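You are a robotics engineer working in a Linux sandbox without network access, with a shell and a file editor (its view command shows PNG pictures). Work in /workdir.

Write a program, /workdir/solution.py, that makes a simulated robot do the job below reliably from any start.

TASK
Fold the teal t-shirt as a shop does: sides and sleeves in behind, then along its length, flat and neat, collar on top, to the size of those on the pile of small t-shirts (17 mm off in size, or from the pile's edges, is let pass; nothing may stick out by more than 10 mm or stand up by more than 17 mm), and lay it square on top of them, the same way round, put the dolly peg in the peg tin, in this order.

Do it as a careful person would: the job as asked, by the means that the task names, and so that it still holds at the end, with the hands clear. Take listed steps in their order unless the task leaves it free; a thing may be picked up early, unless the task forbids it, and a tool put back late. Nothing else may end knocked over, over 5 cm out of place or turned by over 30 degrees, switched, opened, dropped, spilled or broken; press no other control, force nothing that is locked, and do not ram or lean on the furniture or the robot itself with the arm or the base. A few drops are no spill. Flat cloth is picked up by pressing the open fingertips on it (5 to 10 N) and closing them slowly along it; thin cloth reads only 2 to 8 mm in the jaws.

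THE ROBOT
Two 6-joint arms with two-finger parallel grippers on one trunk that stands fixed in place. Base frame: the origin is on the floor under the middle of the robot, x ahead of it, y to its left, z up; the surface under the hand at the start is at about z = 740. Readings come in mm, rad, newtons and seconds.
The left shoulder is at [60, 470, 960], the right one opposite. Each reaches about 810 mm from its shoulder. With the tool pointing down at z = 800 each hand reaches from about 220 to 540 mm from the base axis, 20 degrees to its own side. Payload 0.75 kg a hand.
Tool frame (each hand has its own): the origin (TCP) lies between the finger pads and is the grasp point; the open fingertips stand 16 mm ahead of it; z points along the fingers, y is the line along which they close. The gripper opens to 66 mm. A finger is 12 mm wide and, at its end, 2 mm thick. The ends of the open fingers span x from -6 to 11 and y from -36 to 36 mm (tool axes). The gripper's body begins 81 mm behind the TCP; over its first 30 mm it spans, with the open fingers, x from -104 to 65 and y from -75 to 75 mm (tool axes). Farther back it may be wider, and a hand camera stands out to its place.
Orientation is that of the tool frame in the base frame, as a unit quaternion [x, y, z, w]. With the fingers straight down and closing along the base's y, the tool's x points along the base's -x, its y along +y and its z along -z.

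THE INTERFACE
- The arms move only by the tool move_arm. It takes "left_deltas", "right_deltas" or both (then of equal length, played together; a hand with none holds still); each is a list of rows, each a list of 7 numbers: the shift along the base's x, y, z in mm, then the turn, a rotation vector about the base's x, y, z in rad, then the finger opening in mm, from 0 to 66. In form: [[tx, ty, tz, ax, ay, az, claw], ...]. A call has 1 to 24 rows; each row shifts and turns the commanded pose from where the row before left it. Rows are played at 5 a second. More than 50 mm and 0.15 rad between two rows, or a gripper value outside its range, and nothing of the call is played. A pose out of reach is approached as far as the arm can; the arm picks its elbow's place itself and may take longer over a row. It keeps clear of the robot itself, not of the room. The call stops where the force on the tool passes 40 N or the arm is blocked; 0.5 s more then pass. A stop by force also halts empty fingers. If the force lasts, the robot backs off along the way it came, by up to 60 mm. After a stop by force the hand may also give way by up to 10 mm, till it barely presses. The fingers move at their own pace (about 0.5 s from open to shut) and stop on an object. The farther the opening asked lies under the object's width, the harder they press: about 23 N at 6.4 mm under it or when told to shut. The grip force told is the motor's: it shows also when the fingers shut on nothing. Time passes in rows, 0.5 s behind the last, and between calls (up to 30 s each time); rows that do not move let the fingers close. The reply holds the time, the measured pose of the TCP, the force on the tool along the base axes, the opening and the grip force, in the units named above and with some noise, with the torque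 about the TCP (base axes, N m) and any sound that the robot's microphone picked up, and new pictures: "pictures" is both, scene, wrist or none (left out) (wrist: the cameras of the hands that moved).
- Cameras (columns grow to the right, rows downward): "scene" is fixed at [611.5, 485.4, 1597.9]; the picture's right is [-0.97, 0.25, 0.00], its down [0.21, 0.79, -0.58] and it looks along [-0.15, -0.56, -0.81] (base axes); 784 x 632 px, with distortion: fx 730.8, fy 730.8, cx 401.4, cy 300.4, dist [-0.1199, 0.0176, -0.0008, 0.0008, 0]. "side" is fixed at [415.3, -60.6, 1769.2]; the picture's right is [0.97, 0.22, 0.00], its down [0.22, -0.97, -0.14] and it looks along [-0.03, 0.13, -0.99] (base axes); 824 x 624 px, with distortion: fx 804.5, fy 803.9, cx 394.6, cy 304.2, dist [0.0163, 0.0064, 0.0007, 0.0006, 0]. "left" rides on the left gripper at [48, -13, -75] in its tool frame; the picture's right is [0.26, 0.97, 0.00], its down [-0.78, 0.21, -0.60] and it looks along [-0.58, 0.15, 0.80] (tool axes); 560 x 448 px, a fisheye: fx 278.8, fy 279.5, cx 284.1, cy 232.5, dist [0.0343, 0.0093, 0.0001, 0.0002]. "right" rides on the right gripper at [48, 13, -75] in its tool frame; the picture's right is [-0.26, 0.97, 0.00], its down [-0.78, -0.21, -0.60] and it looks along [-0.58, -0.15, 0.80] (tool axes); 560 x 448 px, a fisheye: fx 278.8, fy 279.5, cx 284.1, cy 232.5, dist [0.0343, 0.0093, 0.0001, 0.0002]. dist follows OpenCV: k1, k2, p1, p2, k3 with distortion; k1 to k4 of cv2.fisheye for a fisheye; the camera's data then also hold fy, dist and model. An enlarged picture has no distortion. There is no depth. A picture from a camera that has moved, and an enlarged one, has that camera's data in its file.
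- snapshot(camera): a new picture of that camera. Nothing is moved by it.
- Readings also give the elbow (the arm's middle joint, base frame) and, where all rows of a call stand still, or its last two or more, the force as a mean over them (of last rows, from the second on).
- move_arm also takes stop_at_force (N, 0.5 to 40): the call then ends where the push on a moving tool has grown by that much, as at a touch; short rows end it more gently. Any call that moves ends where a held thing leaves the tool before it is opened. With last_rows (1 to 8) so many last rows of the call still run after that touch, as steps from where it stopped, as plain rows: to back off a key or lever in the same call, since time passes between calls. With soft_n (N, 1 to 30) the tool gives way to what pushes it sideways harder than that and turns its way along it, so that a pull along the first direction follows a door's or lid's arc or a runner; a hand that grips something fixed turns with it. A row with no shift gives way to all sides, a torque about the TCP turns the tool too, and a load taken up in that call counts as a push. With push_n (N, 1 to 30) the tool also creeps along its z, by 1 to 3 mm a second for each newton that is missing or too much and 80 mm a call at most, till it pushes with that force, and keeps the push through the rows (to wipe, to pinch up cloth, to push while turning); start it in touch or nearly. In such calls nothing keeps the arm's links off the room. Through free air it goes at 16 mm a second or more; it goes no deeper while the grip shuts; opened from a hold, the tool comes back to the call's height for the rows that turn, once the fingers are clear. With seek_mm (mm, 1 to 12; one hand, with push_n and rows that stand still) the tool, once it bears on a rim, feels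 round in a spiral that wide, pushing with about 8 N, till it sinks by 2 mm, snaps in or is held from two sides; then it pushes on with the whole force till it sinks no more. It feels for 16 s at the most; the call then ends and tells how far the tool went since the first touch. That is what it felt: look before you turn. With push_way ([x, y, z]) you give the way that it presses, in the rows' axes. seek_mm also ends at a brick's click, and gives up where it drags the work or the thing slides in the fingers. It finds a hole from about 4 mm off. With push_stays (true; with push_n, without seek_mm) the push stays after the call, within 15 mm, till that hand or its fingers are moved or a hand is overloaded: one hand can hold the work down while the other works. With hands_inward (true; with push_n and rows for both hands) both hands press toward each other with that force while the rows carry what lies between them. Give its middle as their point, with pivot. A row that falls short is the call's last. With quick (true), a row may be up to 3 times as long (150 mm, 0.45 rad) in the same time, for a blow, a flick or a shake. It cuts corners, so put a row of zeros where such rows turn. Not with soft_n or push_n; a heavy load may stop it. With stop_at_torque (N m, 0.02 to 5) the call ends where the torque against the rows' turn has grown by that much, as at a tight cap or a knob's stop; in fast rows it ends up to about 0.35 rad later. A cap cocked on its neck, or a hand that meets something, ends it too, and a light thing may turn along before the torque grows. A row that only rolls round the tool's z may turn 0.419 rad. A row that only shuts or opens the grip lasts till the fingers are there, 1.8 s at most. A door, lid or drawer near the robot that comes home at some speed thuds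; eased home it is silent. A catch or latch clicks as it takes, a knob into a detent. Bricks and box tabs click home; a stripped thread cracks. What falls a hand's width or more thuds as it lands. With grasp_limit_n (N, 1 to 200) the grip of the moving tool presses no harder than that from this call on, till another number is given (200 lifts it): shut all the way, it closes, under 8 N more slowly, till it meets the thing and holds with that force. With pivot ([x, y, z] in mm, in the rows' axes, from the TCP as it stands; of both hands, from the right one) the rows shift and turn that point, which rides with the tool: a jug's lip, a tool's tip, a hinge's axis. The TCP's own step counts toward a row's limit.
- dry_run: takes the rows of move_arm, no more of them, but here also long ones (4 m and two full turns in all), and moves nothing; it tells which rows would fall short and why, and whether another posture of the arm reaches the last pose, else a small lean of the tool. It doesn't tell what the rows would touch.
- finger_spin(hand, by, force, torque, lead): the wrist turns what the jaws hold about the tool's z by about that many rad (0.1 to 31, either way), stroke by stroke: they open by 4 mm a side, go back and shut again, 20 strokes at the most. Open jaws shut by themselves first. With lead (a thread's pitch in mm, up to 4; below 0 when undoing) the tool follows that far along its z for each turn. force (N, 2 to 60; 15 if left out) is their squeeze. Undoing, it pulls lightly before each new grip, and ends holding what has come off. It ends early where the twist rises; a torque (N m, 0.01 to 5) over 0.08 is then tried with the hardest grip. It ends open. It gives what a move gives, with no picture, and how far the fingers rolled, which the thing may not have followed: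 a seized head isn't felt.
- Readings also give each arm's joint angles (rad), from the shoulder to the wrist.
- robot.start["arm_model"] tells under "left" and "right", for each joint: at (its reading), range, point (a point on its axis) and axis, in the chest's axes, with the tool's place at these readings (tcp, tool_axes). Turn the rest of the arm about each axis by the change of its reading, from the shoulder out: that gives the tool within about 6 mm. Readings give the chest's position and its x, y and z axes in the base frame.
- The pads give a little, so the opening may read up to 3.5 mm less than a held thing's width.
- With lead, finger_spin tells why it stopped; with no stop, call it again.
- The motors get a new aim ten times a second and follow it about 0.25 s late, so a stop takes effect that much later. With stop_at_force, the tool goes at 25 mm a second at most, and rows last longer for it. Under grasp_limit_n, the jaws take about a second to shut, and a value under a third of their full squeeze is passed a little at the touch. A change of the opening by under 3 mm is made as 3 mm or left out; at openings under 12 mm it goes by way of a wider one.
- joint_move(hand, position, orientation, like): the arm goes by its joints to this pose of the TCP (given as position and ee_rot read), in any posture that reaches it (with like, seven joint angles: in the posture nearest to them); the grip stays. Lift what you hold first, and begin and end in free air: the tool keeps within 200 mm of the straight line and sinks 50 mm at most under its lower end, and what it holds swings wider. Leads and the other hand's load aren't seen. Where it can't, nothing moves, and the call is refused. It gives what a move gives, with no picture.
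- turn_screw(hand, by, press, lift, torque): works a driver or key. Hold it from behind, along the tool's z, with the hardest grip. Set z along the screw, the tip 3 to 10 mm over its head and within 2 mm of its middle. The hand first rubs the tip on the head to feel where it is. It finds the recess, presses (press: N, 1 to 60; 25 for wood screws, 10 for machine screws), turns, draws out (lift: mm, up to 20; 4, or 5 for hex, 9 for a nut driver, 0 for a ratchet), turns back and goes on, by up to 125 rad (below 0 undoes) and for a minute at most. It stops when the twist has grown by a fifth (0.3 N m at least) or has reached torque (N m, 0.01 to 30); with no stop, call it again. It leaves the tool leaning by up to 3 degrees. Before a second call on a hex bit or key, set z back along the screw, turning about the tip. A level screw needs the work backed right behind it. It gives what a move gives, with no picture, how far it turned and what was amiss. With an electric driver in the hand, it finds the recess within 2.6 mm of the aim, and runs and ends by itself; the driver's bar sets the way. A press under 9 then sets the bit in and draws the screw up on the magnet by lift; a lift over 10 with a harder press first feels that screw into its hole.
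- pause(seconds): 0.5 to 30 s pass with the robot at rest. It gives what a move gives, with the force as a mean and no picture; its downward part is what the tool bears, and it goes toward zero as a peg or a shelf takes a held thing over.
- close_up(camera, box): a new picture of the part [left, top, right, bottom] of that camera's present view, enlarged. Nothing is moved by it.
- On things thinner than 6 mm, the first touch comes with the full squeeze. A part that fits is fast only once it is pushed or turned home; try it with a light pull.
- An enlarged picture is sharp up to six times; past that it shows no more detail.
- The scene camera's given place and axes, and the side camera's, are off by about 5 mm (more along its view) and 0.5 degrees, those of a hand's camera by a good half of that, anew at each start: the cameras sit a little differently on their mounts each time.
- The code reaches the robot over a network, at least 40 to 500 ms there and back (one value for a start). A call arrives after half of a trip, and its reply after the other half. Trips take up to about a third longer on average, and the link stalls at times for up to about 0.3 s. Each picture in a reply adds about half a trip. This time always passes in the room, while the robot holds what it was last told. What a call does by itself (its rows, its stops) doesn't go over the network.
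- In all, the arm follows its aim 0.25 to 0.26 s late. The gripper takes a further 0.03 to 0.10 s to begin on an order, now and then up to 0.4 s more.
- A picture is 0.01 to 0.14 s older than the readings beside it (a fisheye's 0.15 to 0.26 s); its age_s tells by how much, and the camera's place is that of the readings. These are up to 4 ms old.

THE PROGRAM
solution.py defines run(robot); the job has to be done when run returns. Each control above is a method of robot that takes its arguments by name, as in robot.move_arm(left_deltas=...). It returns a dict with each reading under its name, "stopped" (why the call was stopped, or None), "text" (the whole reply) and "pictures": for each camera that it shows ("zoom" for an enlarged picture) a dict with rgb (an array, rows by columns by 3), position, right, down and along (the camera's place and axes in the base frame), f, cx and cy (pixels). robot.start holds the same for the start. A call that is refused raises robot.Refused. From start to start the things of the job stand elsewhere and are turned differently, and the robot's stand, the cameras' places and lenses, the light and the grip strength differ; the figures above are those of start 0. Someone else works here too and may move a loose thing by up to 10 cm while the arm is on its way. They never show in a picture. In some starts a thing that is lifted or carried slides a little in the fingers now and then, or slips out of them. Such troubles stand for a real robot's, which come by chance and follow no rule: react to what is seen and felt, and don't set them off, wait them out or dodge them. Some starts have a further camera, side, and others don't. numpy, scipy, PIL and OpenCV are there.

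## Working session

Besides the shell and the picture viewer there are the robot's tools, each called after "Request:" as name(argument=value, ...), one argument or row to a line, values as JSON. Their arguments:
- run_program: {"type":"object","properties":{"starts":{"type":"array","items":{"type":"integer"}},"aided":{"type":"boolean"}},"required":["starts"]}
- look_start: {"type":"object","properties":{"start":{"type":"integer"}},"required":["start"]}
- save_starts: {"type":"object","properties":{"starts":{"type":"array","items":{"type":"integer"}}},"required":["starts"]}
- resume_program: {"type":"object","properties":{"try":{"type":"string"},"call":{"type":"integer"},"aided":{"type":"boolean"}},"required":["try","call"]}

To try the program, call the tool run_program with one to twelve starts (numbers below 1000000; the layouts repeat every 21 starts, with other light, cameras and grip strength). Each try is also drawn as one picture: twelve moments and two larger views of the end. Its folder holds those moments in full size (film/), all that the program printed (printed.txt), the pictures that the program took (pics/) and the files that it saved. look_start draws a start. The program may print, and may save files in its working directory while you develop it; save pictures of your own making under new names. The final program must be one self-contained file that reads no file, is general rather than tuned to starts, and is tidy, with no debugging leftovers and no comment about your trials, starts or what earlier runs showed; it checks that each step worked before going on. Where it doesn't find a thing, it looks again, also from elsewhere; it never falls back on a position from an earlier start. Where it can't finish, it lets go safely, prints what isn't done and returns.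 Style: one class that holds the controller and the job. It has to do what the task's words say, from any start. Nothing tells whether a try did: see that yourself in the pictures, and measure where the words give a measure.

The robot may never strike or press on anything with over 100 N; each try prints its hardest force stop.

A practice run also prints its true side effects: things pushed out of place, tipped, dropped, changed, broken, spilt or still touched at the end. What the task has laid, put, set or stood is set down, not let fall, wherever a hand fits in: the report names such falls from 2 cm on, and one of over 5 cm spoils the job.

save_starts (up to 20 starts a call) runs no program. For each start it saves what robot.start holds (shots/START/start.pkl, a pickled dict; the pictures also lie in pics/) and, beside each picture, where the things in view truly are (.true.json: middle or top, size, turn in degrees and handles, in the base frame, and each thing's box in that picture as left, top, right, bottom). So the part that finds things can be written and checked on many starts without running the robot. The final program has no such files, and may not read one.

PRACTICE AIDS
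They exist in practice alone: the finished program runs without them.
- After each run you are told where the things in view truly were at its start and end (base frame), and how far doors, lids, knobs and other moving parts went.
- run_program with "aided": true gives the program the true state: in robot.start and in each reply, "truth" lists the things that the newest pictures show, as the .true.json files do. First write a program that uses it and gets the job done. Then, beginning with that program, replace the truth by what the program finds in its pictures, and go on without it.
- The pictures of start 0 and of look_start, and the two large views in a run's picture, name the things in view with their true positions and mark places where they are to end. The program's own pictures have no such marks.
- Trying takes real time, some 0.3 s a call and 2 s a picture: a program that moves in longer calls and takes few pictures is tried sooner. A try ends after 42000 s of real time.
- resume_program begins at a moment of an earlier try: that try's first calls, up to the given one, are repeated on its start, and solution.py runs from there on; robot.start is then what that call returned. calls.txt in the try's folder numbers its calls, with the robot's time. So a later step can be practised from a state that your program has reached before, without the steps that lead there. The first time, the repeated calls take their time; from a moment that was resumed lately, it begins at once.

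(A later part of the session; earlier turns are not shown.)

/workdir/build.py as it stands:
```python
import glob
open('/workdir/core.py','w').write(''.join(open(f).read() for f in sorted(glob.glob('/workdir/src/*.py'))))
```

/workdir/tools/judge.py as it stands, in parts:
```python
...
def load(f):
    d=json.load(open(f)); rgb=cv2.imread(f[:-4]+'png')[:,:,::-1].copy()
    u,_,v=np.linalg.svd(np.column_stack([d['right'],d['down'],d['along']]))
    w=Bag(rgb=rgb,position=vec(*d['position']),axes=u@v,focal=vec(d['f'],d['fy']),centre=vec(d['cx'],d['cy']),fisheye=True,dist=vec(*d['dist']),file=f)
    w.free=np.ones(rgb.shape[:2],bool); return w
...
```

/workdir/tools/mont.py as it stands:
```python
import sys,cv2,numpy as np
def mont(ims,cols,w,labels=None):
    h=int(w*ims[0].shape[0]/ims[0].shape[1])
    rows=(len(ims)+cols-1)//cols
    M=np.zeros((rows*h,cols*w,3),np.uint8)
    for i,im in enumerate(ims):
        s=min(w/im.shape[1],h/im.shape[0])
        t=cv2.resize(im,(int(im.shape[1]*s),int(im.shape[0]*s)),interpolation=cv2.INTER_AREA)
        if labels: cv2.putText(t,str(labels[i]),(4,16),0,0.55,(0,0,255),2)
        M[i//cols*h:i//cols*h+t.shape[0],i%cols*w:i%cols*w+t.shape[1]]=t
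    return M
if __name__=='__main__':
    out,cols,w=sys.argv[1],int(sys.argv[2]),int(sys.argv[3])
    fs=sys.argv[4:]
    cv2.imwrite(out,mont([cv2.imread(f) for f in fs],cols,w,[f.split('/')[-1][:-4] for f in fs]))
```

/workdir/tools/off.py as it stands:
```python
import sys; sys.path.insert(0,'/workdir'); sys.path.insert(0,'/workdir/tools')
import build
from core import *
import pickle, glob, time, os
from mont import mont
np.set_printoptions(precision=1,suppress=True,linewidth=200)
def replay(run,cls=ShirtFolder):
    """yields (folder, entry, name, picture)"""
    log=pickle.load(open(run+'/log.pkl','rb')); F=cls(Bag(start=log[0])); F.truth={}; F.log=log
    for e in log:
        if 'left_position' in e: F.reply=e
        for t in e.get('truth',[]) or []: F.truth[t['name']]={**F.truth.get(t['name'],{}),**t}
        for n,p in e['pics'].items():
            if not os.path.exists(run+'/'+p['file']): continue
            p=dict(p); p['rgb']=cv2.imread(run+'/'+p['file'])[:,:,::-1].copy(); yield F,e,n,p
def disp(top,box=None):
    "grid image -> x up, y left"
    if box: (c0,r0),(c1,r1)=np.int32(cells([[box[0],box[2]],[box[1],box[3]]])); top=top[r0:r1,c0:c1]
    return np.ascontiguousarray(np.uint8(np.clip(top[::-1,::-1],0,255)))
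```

```bash
cd /workdir; cat src/a_geometry.py; cat tools/lays.py; cat tools/judge.py
```

```text
"""Fold the teal t-shirt, lay it on the pile, then put the dolly peg in the peg tin.

Lengths are in mm and angles in rad, in the base frame. A hand pose is the array
[x, y, z, heading, tilt, roll, slant]: where the fingertips are, the way the hand leans, how far
it leans from straight down, its turn about the fingers, and its turn about their closing line.
"""
import re
from contextlib import suppress
from itertools import islice, permutations, product
from types import SimpleNamespace as Bag

import cv2
import numpy as np
from scipy import ndimage
from scipy.optimize import least_squares
from scipy.spatial.transform import Rotation

HANDS = ("left", "right")
SIDE = {"left": 1.0, "right": -1.0}
TABLE = 740.0

# The arm: links, joint axes, and how its soft joints lag (degrees; plain, and per unit of load).
SHOULDER = {hand: np.array([60.0, 470.0 * SIDE[hand], 960.0]) for hand in HANDS}
UPPER_ARM, FOREARM, WRIST, FINGERTIP = 305.9, 300.0, 199.7, 16.0
JOINT_AXES = (2, 1, 1, 0, 1, 0)
TOOL_AXES = np.array([[0.0, 0, 1], [0, 1, 0], [-1, 0, 0]])
SAG = np.radians([0, -1.28, -0.35, 0, -0.5, 0])
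FRICTION = np.radians([0.22, 0.54, 0.13, 0.22, 0.28, 0.25])
LOAD_FRICTION = np.radians([0, 0.66, 0.81, 0, 0.3, 0])

# The front top edge of the trunk, which is wider than the table.
TRUNK = np.array([160.0, 0, 840])
# Balls (x, y, z, radius in tool axes) that cover a gripper with its brackets.
GRIPPER = np.array([
    [2, 0, 0, 22], [0, -18, -35, 32], [0, 18, -35, 32], [0, -50, -92, 36], [0, 50, -92, 36],
    [45, 0, -90, 36], [-60, 0, -105, 34], [-104, 0, -118, 44], [0, 0, -130, 50], [0, 0, -190, 50]], float)
# Outline of one finger as its camera sees it (tool axes, y from the finger's inner face).
FINGER = np.array([
    [-5, -1, 17], [-5, 3, 17], [8, -1, 17], [26, -4, -62], [22, 46, -70], [-20, -3, -70],
    [-12, 50, -44], [-12, 30, -24], [14, 46, -38]], float)
# The right hand's camera, from the fingertips (tool axes), and the roll at which it looks back under a leaning hand.
RIGHT_CAMERA, CAMERA_DOWN = np.array([48.0, 13, -91]), 2.8

# The top view of the table: row = x, column = y.
CELL = 2.0
GRID = np.stack(np.meshgrid(np.arange(100, 960, CELL), np.arange(-960, 620, CELL), indexing="ij"), -1)


def vec(*values):
    return np.array(values, float)


def norm(v):
    return np.linalg.norm(v, axis=-1)


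def unit(v):
    return np.asarray(v, float) / max(norm(v), 1e-9)


def bearing(v):
    return np.arctan2(v[..., 1], v[..., 0])


def way(angle):
    return np.stack([np.cos(angle), np.sin(angle)], -1)


def left_of(v):
    return vec(-v[1], v[0])


def wrap(angle, period=2 * np.pi):
    return (angle + period / 2) % period - period / 2


def turn(axis, angle):
    """Rotation matrix about the x (0), y (1) or z (2) axis."""
    m, i, j = np.eye(3), (axis + 1) % 3, (axis + 2) % 3
    m[i, i] = m[j, j] = np.cos(angle)
    m[j, i], m[i, j] = np.sin(angle), -np.sin(angle)
    return m


def place(points, at):
    """Points of a thing's own frame, moved to at = (x, y, turn)."""
    out = np.array(points, float)
    out[..., :2] = out[..., :2] @ turn(2, at[2])[:2, :2].T + at[:2]
    return out


def place_all(points, places):
    """Points of a thing's own frame at each of many places."""
    x, y = np.asarray(points, float).T[:2, :, None]
    return places[:, None, :2] + x * way(places[:, 2:]) + y * way(places[:, 2:] + np.pi / 2)


def unplace(points, at):
    return (np.asarray(points, float) - at[:2]) @ turn(2, at[2])[:2, :2]


def make_pose(tip, heading=0.0, tilt=0.0, roll=0.0, slant=0.0):
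    return vec(*tip, heading, tilt, roll, slant)


def raised(z):
    """The change of a pose that lifts it by z."""
    return make_pose((0, 0, z))


def tool_frame(pose):
    axes = turn(2, pose[3]) @ turn(1, np.pi - pose[4]) @ turn(2, pose[5]) @ turn(1, -pose[6])
    return pose[:3] - FINGERTIP * axes[:, 2], axes


def arm_chain(hand, q):
    """Forward kinematics: the TCP, the tool's axes, and each joint's axis and place."""
    frame, point, axes, points = np.eye(3), SHOULDER[hand], [], []
    for axis, length, angle in zip(JOINT_AXES, (0, UPPER_ARM, FOREARM, 0, WRIST, 0), q):
        axes.append(frame[:, axis])
        points.append(point)
        frame = frame @ turn(axis, angle)
        point = point + frame[:, 0] * length
    return point, frame @ TOOL_AXES, np.array(axes), np.array(points)


def arm_joints(hand, tcp, axes):
    """Inverse kinematics, elbow up."""
    w = tcp - WRIST * axes[:, 2] - SHOULDER[hand]
    d = np.clip(norm(w), 50, UPPER_ARM + FOREARM - 0.01)
    lift = np.arccos((UPPER_ARM ** 2 + d * d - FOREARM ** 2) / (2 * UPPER_ARM * d))
    bend = np.arccos((d * d - UPPER_ARM ** 2 - FOREARM ** 2) / (2 * UPPER_ARM * FOREARM))
    base, pitch = bearing(w), -np.arctan2(w[2], norm(w[:2])) - lift
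    m = (turn(2, base) @ turn(1, pitch + bend)).T @ axes @ TOOL_AXES.T
    return vec(base, pitch, bend, np.arctan2(m[1, 0], -m[2, 0]), np.arccos(np.clip(m[0, 0], -1, 1)),
               np.arctan2(m[0, 1], m[0, 2]))


def reachable(hand, pose, bend=0.4):
    """Whether a pose keeps the elbow bent by so much, the joints in their ranges and the gripper off the trunk."""
    tcp, axes = tool_frame(pose)
    q = arm_joints(hand, tcp, axes)
    if not (bend < q[2] < 2.7 and -3.0 < q[1] < -0.23 and abs(q[3]) < 2.4 and 0.33 < q[4] < 2.06 and abs(q[5]) < 2.9):
        return False
    beyond = np.maximum(tcp + GRIPPER[:, :3] @ axes.T - TRUNK, 0)
    return (np.hypot(beyond[:, 0], beyond[:, 2]) - GRIPPER[:, 3]).min() > 25


def joint_lag(hand, q, going):
    """How far the command has to lead each joint, for the ways (-1 to 1) in which they last moved."""
    tcp, _, axes, points = arm_chain(hand, q)
    load = np.zeros(6)
    for mass, at, last in ((1.03, points[2], 1), (0.68, points[3], 2), (1.0, tcp, 5)):
        load[:last + 1] -= mass * np.cross(axes, at - points)[:last + 1, 2] / 1000
    return SAG * load + going * (FRICTION + LOAD_FRICTION * abs(load))


def outward(hand, point):
    """The bearing of a point from the hand's shoulder."""
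    return bearing(point[..., :2] - SHOULDER[hand][:2])


def holding(grasp, at, skew=0.0):
    """The pose of a grasp (given in a thing's own frame) on the thing at a place, or None if it is out of reach."""
    if norm(at[:2] - SHOULDER[grasp.hand][:2]) > 680 + 200 * grasp.tilt:
        return None
    tip = place(grasp.tip, at)
    home = outward(grasp.hand, tip)
    pose = make_pose(tip, home + wrap(at[2] + grasp.heading + skew - home), grasp.tilt, grasp.roll)
    return pose if abs(pose[3] - home) < 2.2 and reachable(grasp.hand, pose) else None


def edge_pose(at, tip, tilt, twist=0.0, slant=0.0):
    """A pose that holds an edge which runs along a frame's x; the fingers tilt toward its y and slant toward its x."""
    return make_pose(place(tip, at), at[2] + np.pi / 2 + twist, tilt, np.pi / 2, slant)


def opened(pose, opening):
    """The pose in which the lower of two open fingertips is where the shut ones are in this pose."""
    across = tool_frame(pose)[1][:, 1]
    return pose + make_pose(across * np.sign(across[2]) * opening / 2)


def in_reach(pose, stiffness, bend=0.45):
    """The nearest pose that the right hand reaches: drawn in, or tilted, a rad counting as so many mm."""
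    inward = -way(outward("right", pose))
    changes = sorted(product(np.arange(0, 260, 8), np.arange(-1.2, 1.21, 0.06)), key=lambda c: c[0] + stiffness * abs(c[1]))
    poses = (pose + make_pose((*back * inward, 0), tilt=tilt) for back, tilt in changes)
    return next((near for near in poses if abs(near[4]) < 1.35 and reachable("right", near, bend)), pose)


def leaning(pose, stiffness):
    """The pose in reach, and lower the more the fingers have to lean back for it: cloth then stands off from their tips."""
    return in_reach(pose - raised(20 * max(pose[4] - in_reach(pose, stiffness)[4], 0)), stiffness)


def arm_balls(hand, tcp, axes):
    """Middles and radii of balls that cover an arm."""
    shoulder, elbow, wrist = arm_chain(hand, arm_joints(hand, tcp, axes))[3][1:4]
    links = np.vstack([np.linspace(wrist, elbow, 7), np.linspace(elbow, shoulder, 7)])
    return np.vstack([tcp + GRIPPER[:, :3] @ axes.T, links]), np.r_[GRIPPER[:, 3], [45.0] * 14]


def balls_gap(a, b):
    return (norm(a[0][:, None] - b[0]) - a[1][:, None] - b[1]).min()


def clearance(poses):
    """The gap between the two arms in these poses."""
    return balls_gap(*(arm_balls(hand, *tool_frame(poses[hand])) for hand in HANDS))


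def pose_options(hand, tip, heading, tilt):
    """The poses with the fingertips at tip that the arm reaches, best first: near a heading and tilt, the elbow bent."""
    home = outward(hand, tip)
    heading = home + wrap(heading - home)
    steepest = np.interp(tip[2] - TABLE, (5, 110, 300), (0.84, 1.2, 1.6))
    leans = np.array(list(product([heading, *(home + np.arange(-2.1, 2.2, 0.14))],
                                  [min(tilt, steepest), *np.arange(steepest, -0.1, -0.06)])))
    along = np.c_[np.sin(leans[:, 1:]) * way(leans[:, 0]), -np.cos(leans[:, 1])]
    stretch = norm(tip - (WRIST + FINGERTIP) * along - SHOULDER[hand])
    costs = (leans - (heading, tilt)) ** 2 @ (1, 0.6) + (np.maximum(stretch - 560, 0) / 50) ** 2
    for i in np.argsort(costs):
        pose = make_pose(tip, *leans[i])
        if stretch[i] < 600 and reachable(hand, pose):
            yield Bag(pose=pose, cost=costs[i], balls=arm_balls(hand, *tool_frame(pose)))


def poses_at(tips, likes):
    """For each hand a pose at its tip, near its liked (heading, tilt), the hands clear of each other; or None."""
    for count in (1, 12, 70, 250):
        options = [list(islice(pose_options(hand, tips[hand], *likes[hand]), count)) for hand in tips]
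        for choice in sorted(product(*options), key=lambda choice: sum(option.cost for option in choice)):
            if len(choice) == 1 or balls_gap(choice[0].balls, choice[1].balls) > 18:
                return {hand: option.pose for hand, option in zip(tips, choice)}
    return None


"""for each lay of unaided runs: the folded shirt, the first and the last view on the pile"""
from off import *
import json
exec(open('/workdir/tools/judge.py').read().split('ims=[]')[0].split('import json,glob,os')[1])
LL=pickle.load(open('/workdir/layouts.pkl','rb')); ims=[]
g=np.stack(np.meshgrid(np.arange(160,-160,-1.),np.arange(160,-160,-1.),indexing='ij'),-1)
for r in sys.argv[2:]:
    fs=sorted(glob.glob(r+'/pics/*_right.json'),key=lambda f:int(os.path.basename(f).split('_')[0])); ds=[json.load(open(f)) for f in fs]
    pile=LL[int(r.split('start')[1])%21].things['pile']
    idx=[i for i,d in enumerate(ds) if d['position'][2]>1080 and d['along'][2]<-.86 and d['along'][0]<.25 and norm(vec(*d['position'][:2])-pile[:2])<190 and i>8]
    white=ShirtFolder.table_colour(load(fs[1])); groups=[]
    for i in idx:
        v=load(fs[i]); v.i=i; v.masks=colour_masks(v.rgb,white); m=ndimage.binary_fill_holes(largest(from_above(v,v.masks.pile,793)>.5))
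        if m.sum()*4>25000:
            dep=depth_in(m); v.at=min((settle(dep,border(FOLDED),vec(*GRID[m].mean(0),a)) for a in(-.6,0,.6)),key=lambda at:abs(sample(dep,place(border(FOLDED),at))).mean()); groups.append([v])
        elif groups: groups[-1].append(v)
    for G in groups:
        at=G[0].at
        if len(G)<2: print(r[-3:],'no lay'); continue
        j=next(j for j in range(G[0].i,0,-1) if ds[j]['position'][2]>1200 and abs(ds[j]['position'][1]+190)<25); w=load(fs[j]); w.masks=colour_masks(w.rgb,white); c=cloth_map([w],754)
        ims.append(np.uint8(from_above(w,w.rgb,754,g+(c.centre if c else vec(490,0))))[:,:,::-1].copy()); cv2.putText(ims[-1],r[-3:]+':'+os.path.basename(fs[j])[:4],(4,18),0,.6,(0,0,255),2)
        o=f'{r[-3:]} pile {at[:2].round()} {np.degrees(at[2]):.0f} n={len(G)-1}'
        for v in (G[1],G[-1]):
            im=np.uint8(from_above(v,v.rgb,PILE_TOP+14,place(g,at)))[:,:,::-1].copy(); cv2.rectangle(im,(160-93,160-113),(160+93,160+113),(0,0,255),1); ims.append(im)
            c=cloth_map([v],PILE_TOP+14)
            if c:
                f=lie(c,FOLDED,at); L=unplace(c.outline,at); o+=f' | {f.overlap:.2f} size {(f.high-f.low).round()} over {(np.r_[-L.min(0),L.max(0)]-np.tile(PILE_SIZE,2)/2).round()} neck {neck(c,at)}'
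        print(o)
cv2.imwrite(sys.argv[1],mont(ims,9,220))
"""end state of unaided runs: last picture above the pile against the bare pile's picture from the same place"""
from off import *
import json,glob,os
def load(f):
    d=json.load(open(f)); rgb=cv2.imread(f[:-4]+'png')[:,:,::-1].copy()
    u,_,v=np.linalg.svd(np.column_stack([d['right'],d['down'],d['along']]))
    w=Bag(rgb=rgb,position=vec(*d['position']),axes=u@v,focal=vec(d['f'],d['fy']),centre=vec(d['cx'],d['cy']),fisheye=True,dist=vec(*d['dist']),file=f)
    w.free=np.ones(rgb.shape[:2],bool); return w
ims=[]
for r in sys.argv[2:]:
    fs=sorted(glob.glob(r+'/pics/*_right.json'),key=lambda f:int(os.path.basename(f).split('_')[0])); ds=[json.load(open(f)) for f in fs]
    pile=pickle.load(open('/workdir/layouts.pkl','rb'))[int(r.split('start')[1])%21].things['pile']
    def hit(d): p,a=vec(*d['position']),vec(*d['along']); return (p+a*(802-p[2])/a[2])[:2]
    idx=[i for i,d in enumerate(ds) if d['position'][2]>1080 and d['along'][2]<-.88 and d['along'][0]<0.1 and norm(vec(*d['position'][:2])-pile[:2])<190 and i>8]
    last=idx[-1]; same=[i for i in idx if norm(vec(*ds[i]['position'])-ds[last]['position'])<45 and norm(vec(*ds[i]['along'])-ds[last]['along'])<.15]
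    white=ShirtFolder.table_colour(load(fs[1])); vs=[load(fs[i]) for i in same]
    for v in vs: v.masks=colour_masks(v.rgb,white)
    area=[(from_above(v,v.masks.pile,793)>.5).sum()*4 for v in vs]
    bare=[v for v,a in zip(vs,area) if largest(from_above(v,v.masks.pile,793)>.5).sum()*4>25000]; B=bare[-1]; V=vs[-1]
    m=ndimage.binary_fill_holes(largest(from_above(B,B.masks.pile,793)>.5)); dep=depth_in(m)
    at=min((settle(dep,border(FOLDED),vec(*GRID[m].mean(0),a)) for a in(-.6,0,.6)),key=lambda at:abs(sample(dep,place(border(FOLDED),at))).mean())
    P=unplace(outline(m),at); c=cloth_map([V],PILE_TOP+12); L=unplace(c.outline,at)
    over=np.r_[P.min(0)-L.min(0),L.max(0)-P.max(0)]
    print(r,'lays',len(bare),'pile',np.ptp(P,axis=0).round(),'shirt',np.ptp(L,axis=0).round(),'over(back,right,collar,left)',over.round())
    g=np.stack(np.meshgrid(np.arange(150,-150,-.7),np.arange(140,-140,-.7),indexing='ij'),-1)
    im=np.uint8(from_above(V,V.rgb,PILE_TOP+12,place(g,at)))[:,:,::-1].copy()
    cv2.polylines(im,[np.int32((vec(140,150)-P[:,::-1])/.7)],True,(0,0,255),1); cv2.putText(im,r.split('start')[1],(4,18),0,.6,(0,0,255),2); ims.append(im)
    cv2.imwrite(r+'/end.jpg',im)
cv2.imwrite(sys.argv[1],mont(ims,4,400))
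```

```bash
cd /workdir; export PYTHONPATH=$PYTHONPATH:/workdir:/workdir/tools; sed -i "s/d\['along'\]\[2\]<-.88 and d\['along'\]\[0\]<0.1 /d['along'][2]<-.86 and d['along'][0]<0.25 /" tools/judge.py; rm -f a.png; python tools/lays.py a.png runs/060_start50*; cat runs/060_start622/printed.txt | head; ls runs/060_start622
```

```text
500 pile [ 600. -586.] 26 n=4 | 0.89 size [206. 180.] over [ -7.   2. -12.  -7.] neck -8 | 0.93 size [216. 181.] over [-8.  2. -4. -7.] neck -6
501 pile [ 347. -642.] 24 n=7 | 0.94 size [216. 194.] over [-15.   6.  11.   9.] neck -8 | 0.92 size [227. 194.] over [-3.  3.  4.  5.] neck 0
502 pile [ 537. -507.] 9 n=3 | 0.93 size [212. 196.] over [-3.  6. -8.  2.] neck 0 | 0.95 size [221. 195.] over [-1.  8. -2.  0.] neck -4
503 pile [ 348. -677.] 9 n=4 | 0.92 size [223. 182.] over [-4.  1.  2. -2.] neck 0 | 0.95 size [231. 186.] over [0. 1. 3. 1.] neck 3
504 pile [ 487. -545.] 34 n=6 | 0.92 size [217. 185.] over [-1.  6. -7. -2.] neck -10 | 0.94 size [223. 187.] over [-7. -1.  4.  1.] neck 1
505 pile [ 382. -683.] -6 n=5 | 0.91 size [220. 203.] over [-4. 10. -5.  9.] neck -21 | 0.92 size [228. 199.] over [-0. 10.  1.  5.] neck -21
505 pile [ 389. -687.] -6 n=4 | 0.90 size [212. 186.] over [-13.   3.  -1.  -3.] neck -8 | 0.94 size [218. 186.] over [-6.  3. -2. -3.] neck -7
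506 pile [ 367. -727.] -25 n=6 | 0.81 size [219. 170.] over [-12. -12.   5.  -2.] neck -28 | 0.87 size [210. 178.] over [ -7.  -3. -10.  -6.] neck -30
506 pile [ 371. -724.] -27 n=5 | 0.87 size [221. 183.] over [-12.  -1.   7.  -3.] neck -19 | 0.92 size [228. 189.] over [-1.  3.  3.  0.] neck -16
Not done (fold and stack): the t-shirt is on the pile, but not as neatly as asked
calls.txt
film
film.png
pics
printed.txt
solution.py
```

View /workdir/a.png

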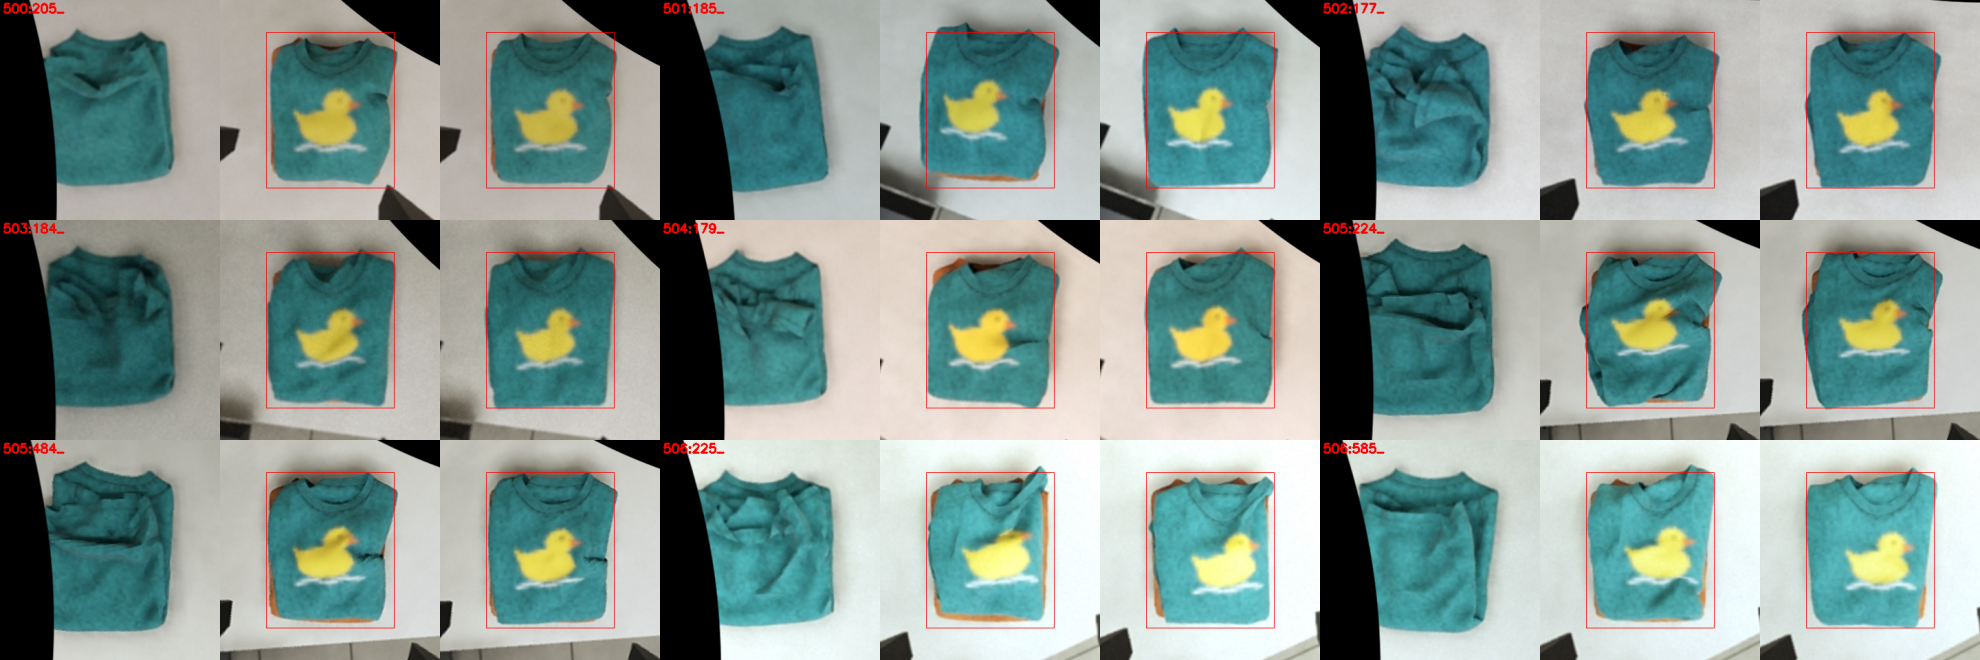

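```bash
cd /workdir; export PYTHONPATH=$PYTHONPATH:/workdir:/workdir/tools; rm -f a.png; python tools/lays.py a.png runs/060_start538 runs/060_start559 runs/060_start580 runs/060_start601 runs/060_start622 runs/059_start517; python - <<'E'
import pickle
L=pickle.load(open('layouts.pkl','rb'))
import numpy as np
for k in range(21): 
    p=L[k].things['pile']; print(k,p.round(2), np.hypot(p[0]-60,p[1]+470).round())
E
head -5 runs/060_start622/calls.txt; wc -l runs/060_start622/calls.txt; cat wrapper.py
```

```text
538 pile [ 745. -249.] 40 n=8 | 0.92 size [227. 207.] over [10. 15. -2. -2.] neck 4 | 0.90 size [239. 199.] over [9. 7. 4. 5.] neck 8
559 pile [ 742. -245.] 40 n=12 | 0.88 size [222. 212.] over [-7. 22.  3.  5.] neck 13 | 0.86 size [233. 206.] over [ 2. 10.  7. 10.] neck 22
559 pile [ 750. -245.] 39 n=14 | 0.81 size [253. 223.] over [25.  9.  8. 29.] neck -14 | 0.82 size [254. 220.] over [23.  6. 16. 27.] neck -6
559 pile [ 753. -244.] 40 n=7 | 0.83 size [216. 184.] over [-11.  15.  11.  -8.] neck -30 | 0.89 size [231. 181.] over [ 0. -1.  5.  2.] neck -12
580 pile [ 743. -248.] 40 n=15 | 0.77 size [215. 174.] over [-33.  20.  18. -13.] neck -30 | 0.88 size [236. 171.] over [ -5. -10.  15.  -4.] neck -10
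580 pile [ 762. -262.] 38 n=14 | 0.88 size [211. 213.] over [-5. 34. -9. -7.] neck -21 | 0.89 size [229. 209.] over [ 1. 14.  1.  7.] neck -13
580 pile [ 766. -268.] 40 n=17 | 0.84 size [244. 205.] over [18. 16. -9. 11.] neck -24 | 0.85 size [256. 204.] over [17.  6. 12. 14.] neck -7
601 pile [ 739. -246.] 41 n=8 | 0.92 size [218. 180.] over [-1. -1. -8. -4.] neck 11 | 0.94 size [233. 180.] over [ 2. -3.  2. -1.] neck 14
622 pile [ 747. -245.] 40 n=16 | 0.92 size [217. 204.] over [ 5. 12. -7.  0.] neck 4 | 0.88 size [242. 205.] over [ 9.  7.  8. 10.] neck 7
622 pile [ 784. -254.] 36 n=10 | 0.86 size [229. 227.] over [ 7. 15. -3. 24.] neck -11 | 0.86 size [237. 224.] over [ 4. 14.  7. 25.] neck -9
622 pile [ 785. -254.] 36 n=11 | 0.93 size [217. 194.] over [-14.  24.   5. -16.] neck -22 | 0.85 size [236. 209.] over [ 3. 14.  6. 12.] neck 18
517 pile [ 746. -248.] 40 n=6 | 0.85 size [209. 206.] over [-14.  15.  -3.   5.] neck -25 | 0.90 size [212. 196.] over [-6.  5. -3.  8.] neck -27
0 [ 5.2761e+02 -5.3351e+02  5.3000e-01] 472.0
1 [ 3.6960e+02 -6.8497e+02 -8.0000e-02] 377.0
2 [ 3.6549e+02 -7.3100e+02 -4.4000e-01] 402.0
3 [ 5.5138e+02 -6.4830e+02  5.5000e-01] 523.0
4 [ 4.6158e+02 -5.8473e+02  4.3000e-01] 418.0
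5 [ 5.0891e+02 -6.6866e+02  3.8000e-01] 491.0
6 [ 5.3341e+02 -5.0546e+02 -3.4000e-01] 475.0
7 [ 4.9981e+02 -6.1852e+02  4.2000e-01] 464.0
8 [ 5.3564e+02 -6.8680e+02  2.0000e-02] 523.0
9 [ 5.1213e+02 -6.4145e+02 -4.7000e-01] 484.0
10 [ 3.7177e+02 -6.2235e+02  3.6000e-01] 347.0
11 [ 4.8571e+02 -6.4739e+02 -1.4000e-01] 461.0
12 [ 5.2403e+02 -5.6989e+02  3.9000e-01] 475.0
13 [ 7.2473e+02 -2.5338e+02  7.0000e-01] 699.0
14 [ 4.3226e+02 -6.3181e+02  1.4000e-01] 406.0
15 [ 4.5302e+02 -5.9434e+02  2.7000e-01] 412.0
16 [ 4.3071e+02 -7.5284e+02  4.2000e-01] 466.0
17 [ 6.0609e+02 -6.0274e+02  3.6000e-01] 562.0
18 [ 3.5979e+02 -6.2910e+02  3.9000e-01] 339.0
19 [ 5.3534e+02 -4.9394e+02  1.0000e-01] 476.0
20 [ 3.4986e+02 -7.0671e+02  1.0000e-01] 374.0
1 3.3 s move_arm
2 3.4 s snapshot
3 3.7 s snapshot
4 7.8 s move_arm
5 7.9 s snapshot
914 runs/060_start622/calls.txt
import sys; sys.path.insert(0,'/workdir')
from exp import *
core.LAY_ATTEMPTS=1
T0=time.time()
_once=X.spread_once
def once(s,fit):
    if time.time()-T0>4200: raise Unfinished('dev time limit')
    return _once(s,fit)
X.spread_once=once
def job(F):
    F.survey(); F.attempt(F.fold_and_stack)
    inspect(F,'end',vec(*F.things['pile'][:2],815))
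    for s in(F.put_tin_back,F.put_peg_in_tin): F.attempt(s)
    F.stand_clear()
def run(robot): launch(robot,X,job)
```

View /workdir/a.png

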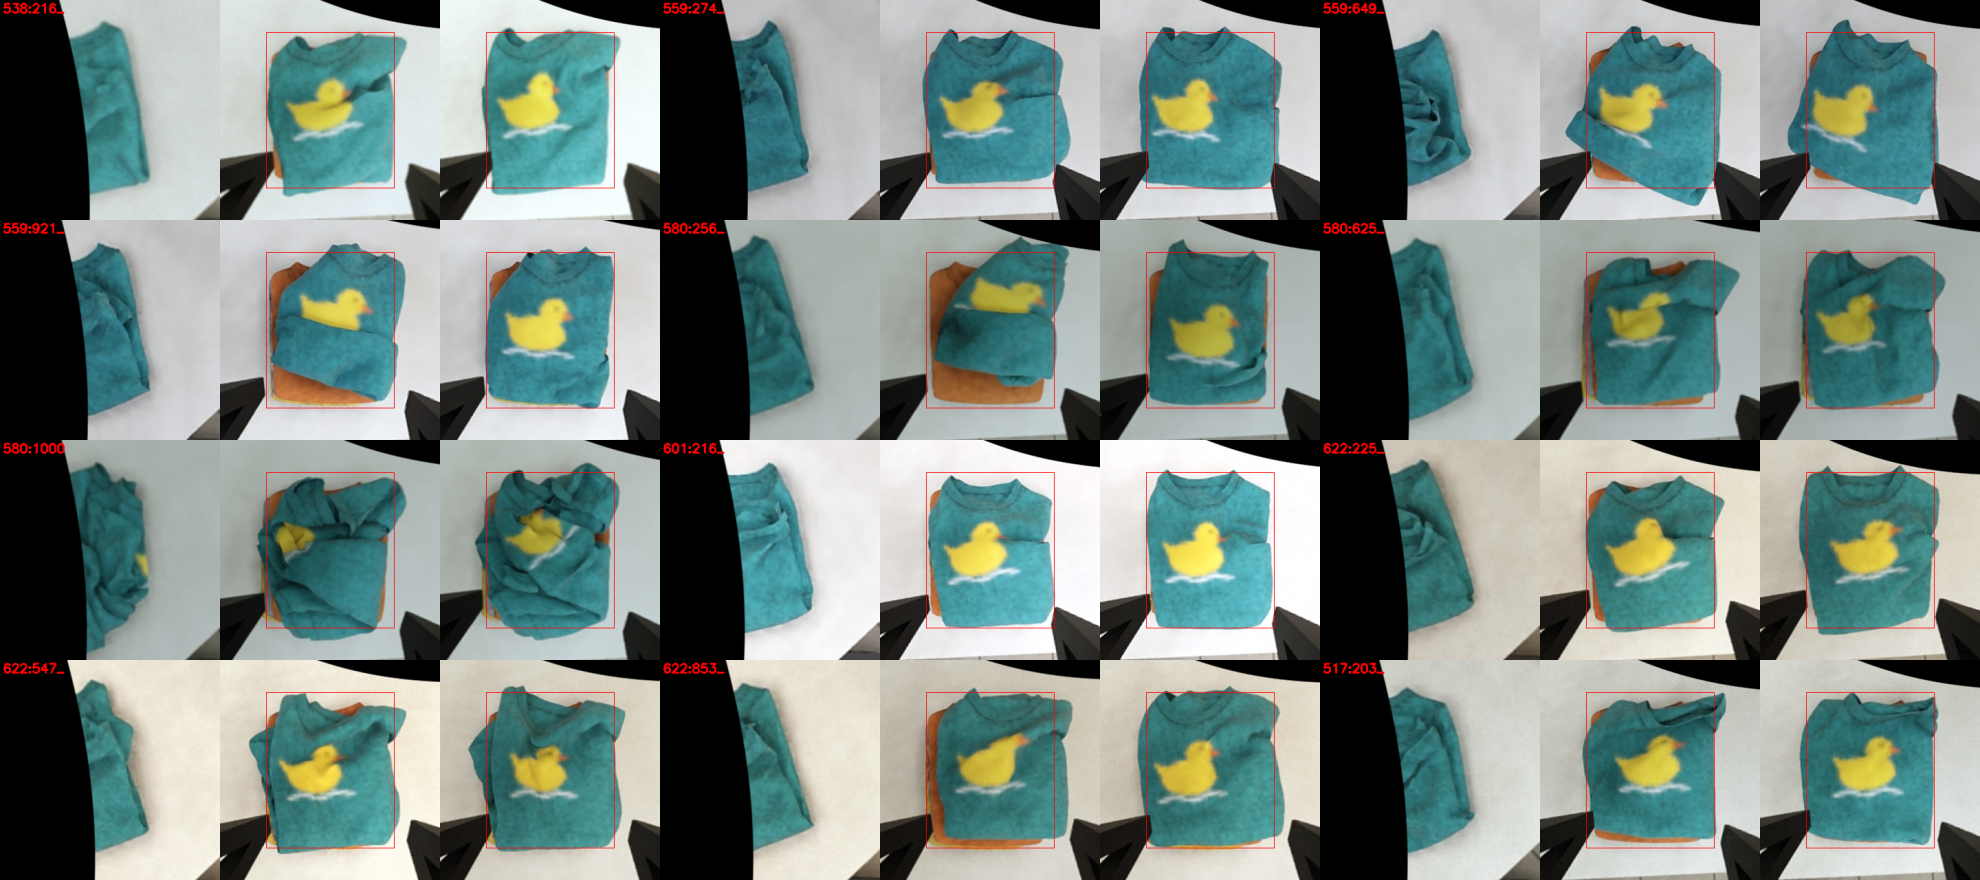

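```bash
cd /workdir; export PYTHONPATH=$PYTHONPATH:/workdir:/workdir/tools; cat tools/seq.py; cat tools/off.py | head -40; ls runs/060_start622/pics/*.png | sed 's/.*\///' | sort -n | tr '\n' ' ' | cut -c1-9000 | sed 's/.png//g' | tr ' ' '\n' | awk -F_ '$1>222 && $1<300' | tr '\n' ' '
```

```text
"""top views (uncalibrated) of the right hand's overview pictures of unaided runs"""
from off import *
import json
ims=[]
for r in sys.argv[4:]:
    fs=sorted(glob.glob(r+'/pics/*_right.json'),key=lambda f:int(os.path.basename(f).split('_')[0]))
    for f in fs[8:]:
        d=json.load(open(f))
        if d['position'][2]<1080: continue
        rgb=cv2.imread(f[:-4]+'png'); u,_,v=np.linalg.svd(np.column_stack([d['right'],d['down'],d['along']]))
        w=Bag(position=vec(*d['position']),axes=u@v,focal=vec(d['f'],d['fy']),centre=vec(d['cx'],d['cy']),fisheye=True,dist=vec(*d['dist']))
        pile=d['position'][1]<-330
        if pile and d['along'][2]>-.8 or not pile and d['position'][2]<1190: continue
        c,s=(w.position[:2],190) if pile else (vec(500,-30),330)
        g=c+np.stack(np.meshgrid(np.linspace(s,-s,240),np.linspace(s,-s,240),indexing='ij'),-1)
        im=np.uint8(from_above(w,rgb,810 if pile else 745,g)); cv2.putText(im,r.split('start')[1]+':'+os.path.basename(f)[:3],(3,14),0,.5,(0,0,255),1); ims.append(im)
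cv2.imwrite(sys.argv[1],mont(ims,int(sys.argv[2]),int(sys.argv[3])))
import sys; sys.path.insert(0,'/workdir'); sys.path.insert(0,'/workdir/tools')
import build
from core import *
import pickle, glob, time, os
from mont import mont
np.set_printoptions(precision=1,suppress=True,linewidth=200)
def replay(run,cls=ShirtFolder):
    """yields (folder, entry, name, picture)"""
    log=pickle.load(open(run+'/log.pkl','rb')); F=cls(Bag(start=log[0])); F.truth={}; F.log=log
    for e in log:
        if 'left_position' in e: F.reply=e
        for t in e.get('truth',[]) or []: F.truth[t['name']]={**F.truth.get(t['name'],{}),**t}
        for n,p in e['pics'].items():
            if not os.path.exists(run+'/'+p['file']): continue
            p=dict(p); p['rgb']=cv2.imread(run+'/'+p['file'])[:,:,::-1].copy(); yield F,e,n,p
def disp(top,box=None):
    "grid image -> x up, y left"
    if box: (c0,r0),(c1,r1)=np.int32(cells([[box[0],box[2]],[box[1],box[3]]])); top=top[r0:r1,c0:c1]
    return np.ascontiguousarray(np.uint8(np.clip(top[::-1,::-1],0,255)))
224_left 225_right 226_scene 227_side 229_right 231_right 234_right 249_right 256_right 260_right 265_right 269_right 274_right 278_right 283_right 296_right 
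```

```bash
cd /workdir; cat src/d_things.py | sed -n 1,120p; cat exp.py
```

```text
    # ---- Looking

    @staticmethod
    def own(hand, pose):
        """A pose of the right hand, mirrored for the left."""
        return vec(*pose, 0) * (vec(1, -1, 1, -1, 1, -1, 1) if hand == "left" else 1)

    def route(self, goals, grip, height=TABLE + 130):
        """A plan that takes empty hands over the things to these poses, one after the other if they would meet."""
        plan = {}
        for hand, goal in goals.items():
            up, over = self.arms[hand].pose.copy(), goal.copy()
            up[2], over[2] = max(up[2], height), max(over[2], height)
            plan[hand] = [up, (over, grip), goal]
        for first in (None, *HANDS):
            ways = {h: [self.between(h, plan[h][0], plan[h][1][0], np.clip(2 * t - (h != first), 0, 1) if first else t)
                        for t in np.linspace(0.1, 0.9, 9)] for h in plan}
            if len(plan) < 2 or min(clearance(dict(zip(ways, poses))) for poses in zip(*ways.values())) > 5:
                break
        if first:
            plan = {h: [p[0], p[1], None, p[2]] if h == first else [p[0], None, p[1], p[2]] for h, p in plan.items()}
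        return plan

    def travel(self, goals, grip=None):
        """Take empty hands to these poses, and the other hand out of their way. Returns whether they got there."""
        goals = dict(goals)
        for hand in HANDS:
            if hand not in goals and (self.arms[hand].pose[1] * SIDE[hand] < 400 or self.arms[hand].pose[2] < 1000):
                goals[hand] = self.own(hand, REST)
        for _ in range(2):
            if not goals or self.move(self.route(goals, grip)):
                for hand in goals:
                    self.learn(hand)
                return True
            for hand in goals:
                self.retreat(hand)
        return False

    def retreat(self, hand):
        """After a move that was cut short, bring an empty hand back to its rest by its joints."""
        if self.tip(hand)[2] < TABLE + 120:
            self.move({hand: [self.arms[hand].pose + raised(90)]})
        tcp, axes = tool_frame(self.own(hand, REST))
        with suppress(self.robot.Refused):
            self.reply = self.robot.joint_move(hand=hand, position=tcp.tolist(), like=self.robot.start[hand + "_joint angles"],
                                               orientation=Rotation.from_matrix(axes).as_quat().tolist())
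            self.take_stock(hand, [self.own(hand, REST)])

    def look_from(self, goals):
        self.travel(goals, 66)
        return [self.view(hand) for hand in goals]

    def look_at(self, hand, point, distance, aside=0.0):
        """A view of a point, with the fingers aimed at it from a distance; None if it is too far off."""
        heading = outward(hand, point) + aside
        for tilt in np.arange(0.1, 1.0, 0.05):
            pose = make_pose(point + distance * vec(*(-np.sin(tilt) * way(heading)), np.cos(tilt)), heading, tilt)
            if reachable(hand, pose, 0.6):
                return self.look_from({hand: pose})[0]
        return None

    def survey(self):
        """Look the table over, calibrate, and find the table's edges and the things on it."""
        self.travel({}, 66)
        views = [self.view(name) for name in self.robot.start["pictures"] if name not in HANDS]
        for pose in (WIDE, ACROSS, OVER):
            views += self.look_from({hand: self.own(hand, pose) for hand in HANDS})
        self.calibrate(views)
        for hand, names in (("left", ("tin", "peg")), ("right", ("peg", "tin", "pile"))):
            for name in names:
                if name in self.things:
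                    point = vec(*self.things[name][:2], THINGS[name].z)
                    views += [self.look_at(hand, point, *how) for how in CLOSE_LOOKS[name]]
        views = [view for view in views if view]
        self.calibrate(views)
        cloth = cloth_map(views[:8])
        if cloth is None:
            raise Unfinished("the teal t-shirt is not in sight")
        self.cloth = cloth
        self.room = table_room(views, self.keep_out() < 0)
        for name in THINGS:
            if name not in self.things:
                self.locate(name)

    def nearer_hand(self, point):
        return min(HANDS, key=lambda hand: norm(point[:2] - SHOULDER[hand][:2]))

    def sight(self, name, views):
        """Take a thing's place from the views, if they show it. Returns whether they show all of it."""
        found = [s for view in views if view for s in sightings(view, name) if sample(self.room, s.at[None, :2])[0] > -20]
        if not found:
            return False
        best = max(found, key=lambda s: (s.whole, s.seen[1].mean()))
        at = best.at
        if best.whole:
            at = least_squares(lambda at: sighting_error(best, name, at), at, x_scale=(10, 10, 0.1)).x
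        before = self.things.get(name, at)[2]
        self.things[name] = vec(*at[:2], before + wrap(at[2] - before, np.pi))
        return best.whole

    def locate(self, name, hand=None):
        """Look at a thing from close by; where it is not where it was, search the table for it."""
        distance, searches = CLOSE_LOOKS[name][-1][0], [OVER, WIDE, ACROSS]
        for attempt in range(12):
            before = self.things.get(name)
            if before is not None:
                point = vec(*before[:2], THINGS[name].z)
                eye = hand if hand and attempt < 6 else self.nearer_hand(point)
                view = self.look_at(eye, point, distance + 30 * (attempt // 3), (0, 0.6, -0.6)[attempt % 3])
                if self.sight(name, [view]) and norm(self.things[name][:2] - before[:2]) < 35:
                    return self.things[name]
            if self.things.get(name) is before:
                self.sight(name, self.look_from({h: self.own(h, searches[attempt % 3]) for h in HANDS}))
        raise Unfinished(f"the {name} cannot be found")

    # ---- The tin and the peg

    def keep_out(self, without=None):
        """Distance of each cell from the other things on the table."""
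        taken = self.cloth.mask.copy() if self.cloth else np.zeros(GRID.shape[:2], bool)
"""helpers for experiments"""
from dev import *
RUN=int((re.search(r"runs/(\d+)",os.getcwd()) or [0,0])[1])
_lie,_squared=core.lie,core.squared
_best=core.best_lie
def best_lie(c):
    f=_best(c); return lie(c,SHIRT,None,f)
core.best_lie=best_lie
def lie(c,shape,at,f=None):
    if shape is SHIRT and f is None: return _lie(c,shape,at)
    f=f or _lie(c,shape,at); say('FIT',f.at[:2],round(np.degrees(f.at[2]),1),f'{f.overlap:.3f}',f.low,f.high,'size',f.high-f.low,*(('sleeve',sleeve_area(c,f.at)) if shape is SHIRT else ()))
    if shape is HALF_DONE or shape is STRIP:
        try: say('   SIDES',*[side_edge(c,f.at,s,30,380)(vec(30,380)) for s in((1,-1) if shape is STRIP else (1,))],'in old frame',*[side_edge(c,at,s,30,380)(vec(30,380)) for s in((1,-1) if shape is STRIP else (1,))])
        except Exception: pass
    return f
def squared(c,at,a,b):
    f=_squared(c,at,a,b); say('SQ',f.at[:2],round(np.degrees(f.at[2]),1),f.low,f.high,'size',f.high-f.low,f'width {f.width:.1f}'); return f
core.lie,core.squared=lie,squared
class X(ShirtFolder):
    def look_at_shirt(s,*a):
        c=super().look_at_shirt(*a); shirt(s,traceback.extract_stack()[-2].name); return c
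    def look_on_pile(s):
        r=super().look_on_pile(); s.k=getattr(s,'k',0)+1
        say('LYING',*((r.corners.round().astype(int).tolist(),'neat',r.neat) if r else ()))
        report(s,f'on{s.k}',vec(*s.things['pile'][:2],815),s.top); return r
    def over_pile(s): s.top=super().over_pile(); return s.top
    def touch(s,track,*a):
        if len(track)==4: say('NUDGE',vec(*track[1][:2]),vec(*track[2][:2])-track[1][:2])
        super().touch(track,*a)
    def stack(s,f,pile):
        s.frame=f.at; report(s,'folded',vec(*f.at[:2],755)); s.k=0; s.stacking=0
        ok=super().stack(f,pile); s.stacking=None; say('STACK',ok,s.arms['right'].pose[3:]); return ok
    stacking=None
    def holds(s,hands):
        if s.stacking is not None:
            s.stacking+=1
            if s.stacking==2: zoom(s,'hang',s.tip('right')-vec(0,0,90),180)
            if s.stacking==4: zoom(s,'swept',vec(*s.things['pile'][:2],865),170)
        return super().holds(hands)
    def made_neat(s):
        ok=super().made_neat(); say('TIDY',ok); return ok
    def look_at_pile(s):
        p=super().look_at_pile(); say('PILE',p[:2],round(np.degrees(wrap(p[2])),1),slabs(s)); return p
    def lay(s,b,away):
        say('LAYBY',[c.point for c in b.values()],away); return super().lay(b,away)
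    def drag(s,h,b,g):
        say('DRAG',h,b.point,g); return super().drag(h,b,g)
def slabs(F): return [(t['centre'][:2],round(wrap(t['yaw']+90,360))) for n in('orange','grey','yellow') for t in [F.spy.truth.get(f'folded {n} t-shirt')] if t]
def relaunch(robot,cls,job,run,n):
    log=pickle.load(open('/workdir/runs/'+run+'/log.pkl','rb')); e=next(x for x in log[::-1] if x['n']<=n)
    spy=Spy(robot); spy.n=n; last=next(x for x in log[::-1] if x['n']<=n and 'left_position' in x)
    first=pickle.load(open(f"/workdir/shots/0/start.pkl",'rb'))
    cams=[c for c in ('scene','side') if any(c in x['pics'] for x in log)]
    spy.start={**first,**last,'left_joint angles':first['left_joint angles'],'right_joint angles':first['right_joint angles'],'pictures':dict.fromkeys(cams)}
    spy.log=[x for x in log if x['n']<=n]
    F=cls(spy); spy.F=F; F.spy=spy; F.errors=e['errors']; F.arms={h:Bag(**vars(a)) for h,a in e['arms'].items()}
    for a in F.arms.values(): a.pose=np.r_[a.pose,0][:7]
    F.things,F.homes=dict(e.get('things',{})),dict(e.get('homes',{}))
    F.room=pickle.load(open('/workdir/layouts.pkl','rb'))[int(run.split('start')[1])%21].room; F.choose_bench()
    try: job(F)
    except Exception: say(traceback.format_exc()); print(traceback.format_exc()[-300:])
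    finally: spy.save()
def zoom(F,tag,point,size=170,cam='scene'):
    if getattr(F,'dry',0): return
    if not hasattr(F,'fixed'): F.fixed={}
    if cam not in F.fixed: F.fixed[cam]=F.view(cam)
    v=F.fixed[cam]; u=project(v,vec(*point)); r=size*v.focal[0]/norm(vec(*point)-v.position)
    box=[max(0,u[0]-r),max(0,u[1]-r),min(v.rgb.shape[1],u[0]+r),min(v.rgb.shape[0],u[1]+r)]
    if box[2]-box[0]<r or box[3]-box[1]<r: return
    p=F.spy.r.close_up(camera=cam,box=[int(b) for b in box])['pictures']['zoom']['rgb']; F.spy.n+=1; cv2.imwrite(f'z{F.spy.n:03d}_{tag}.jpg',p[:,:,::-1])
def eye(F,tag,hand):
    p=F.spy.r.snapshot(camera=hand)['pictures'][hand]['rgb']; F.spy.n+=1; cv2.imwrite(f'z{F.spy.n:03d}_{tag}.jpg',p[:,:,::-1])
def mid(F,dz=0): return (F.tip('left')+F.tip('right'))/2+vec(0,0,dz)
def inspect(F,tag,point,hand='right',size=150):
    """enlarged views from above and from two sides"""
    if getattr(F,'dry',0): return
    point=vec(*point); o=outward(hand,point)
    for aside,tilt,d in((1.3,1.0,230),(-1.3,1.0,230)):
        for a,t in sorted(product(aside*np.linspace(1,0,6),tilt+np.linspace(-.3,.6,7)),key=lambda c:abs(c[0]-aside)+2*abs(c[1]-tilt)):
            p=make_pose(point+d*vec(*(-np.sin(t)*way(o+a)),np.cos(t)),o+a,t-.25)
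            if reachable(hand,p,.5): break
        else: continue
        v=F.look_from({hand:p})[0]; u=project(v,point); r=size*v.focal[0]/norm(point-v.position)
        box=np.clip([u[0]-r,u[1]-r,u[0]+r,u[1]+r],0,[560,448,560,448])
        im=F.spy.r.close_up(camera=hand,box=[int(b) for b in box])['pictures']['zoom']['rgb']; F.spy.n+=1; cv2.imwrite(f'z{F.spy.n:03d}_{tag}.jpg',im[::-1,::-1,::-1])
def camera_pose(hand,at,like):
    p=make_pose((0,0,0),*like); tcp,ax=tool_frame(p); p[:3]=at-(tcp+ax@vec(48,-13*SIDE[hand],-75)); return p
def above(F,point,hand='right'):
    o=outward(hand,point)
    for back,h,t,r in product((0,40,80,120,160),(380,340,300),(.2,.35,.5),(2.86,)):
        p=camera_pose(hand,point+vec(*(-back*way(o)),h),(o,t,r))
        if reachable(hand,p,.5): return F.look_from({hand:p})[0]
def peek(F,point,like,d,hand='right'):
    ax=tool_frame(make_pose((0,0,0),*like))[1]@vec(-.58,-.15,.8)
    for el in(.95,1.1,.8,1.25,.65):
        p=camera_pose(hand,point+d*vec(*(-np.cos(el)*unit(ax[:2])),np.sin(el)),like)
        if reachable(hand,p,.4): say('PEEK',F.spy.n); return F.look_from({hand:p})[0]
def report(F,tag,point,v=0):
    if v==0: v=above(F,point)
    if getattr(F,'dry',0) or v is None: return
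    u=project(v,point); r=160*v.focal[0]/norm(point-v.position); box=np.clip([u[0]-r,u[1]-r,u[0]+r,u[1]+r],0,[560,448,560,448])
    pic=F.spy.close_up(camera='right',box=[int(b) for b in box])['pictures']['zoom']; z=F.view('right',pic)
    t,o=F.spy.truth['teal t-shirt'],F.spy.truth['folded orange t-shirt']; T=vec(*o['centre'][:2],np.radians(o['yaw']+90)) if point[2]>790 else F.frame
    g=np.stack(np.meshgrid(np.arange(150,-150,-.6),np.arange(150,-150,-.6),indexing='ij'),-1)
    im=np.uint8(from_above(z,z.rgb,point[2],place(g,T)))[:,:,::-1].copy(); cv2.rectangle(im,(250-157,250-191),(250+157,250+191),(0,0,255),1)
    c=unplace(np.array(t['corners'])[:,:2],T); c=c[np.argsort(bearing(c))]; base=802 if point[2]>790 else 740
    for q in c: cv2.circle(im,np.int32(250-q[::-1]/.6).tolist(),4,(0,0,255),-1)
    cv2.imwrite(f'z{F.spy.n:03d}_{tag}.jpg',im)
    say('REPORT',tag,'com',unplace(t['centre'][:2],T).round(),'neck',unplace(t['neck'][:2],T).round(),c.round().astype(int).tolist(),'z',t['centre'][2]-base,t['top_z']-base,'slab',o['centre'][:2],o['yaw'])
    q=np.array(t['own_corners']); say('TIPS',np.c_[unplace(q[:,:2],T),q[:,2]-base].round().astype(int).tolist())
def touch(F,frame,z,path,opening,tilt=.6,hand='right'):
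    ps=[next(pose_options(hand,place(vec(x,y,z+h),frame),frame[2],tilt)).pose for x,y,h in path]
    F.travel({hand:ps[0]},opening); F.move({hand:ps[1:]},step=22)
```

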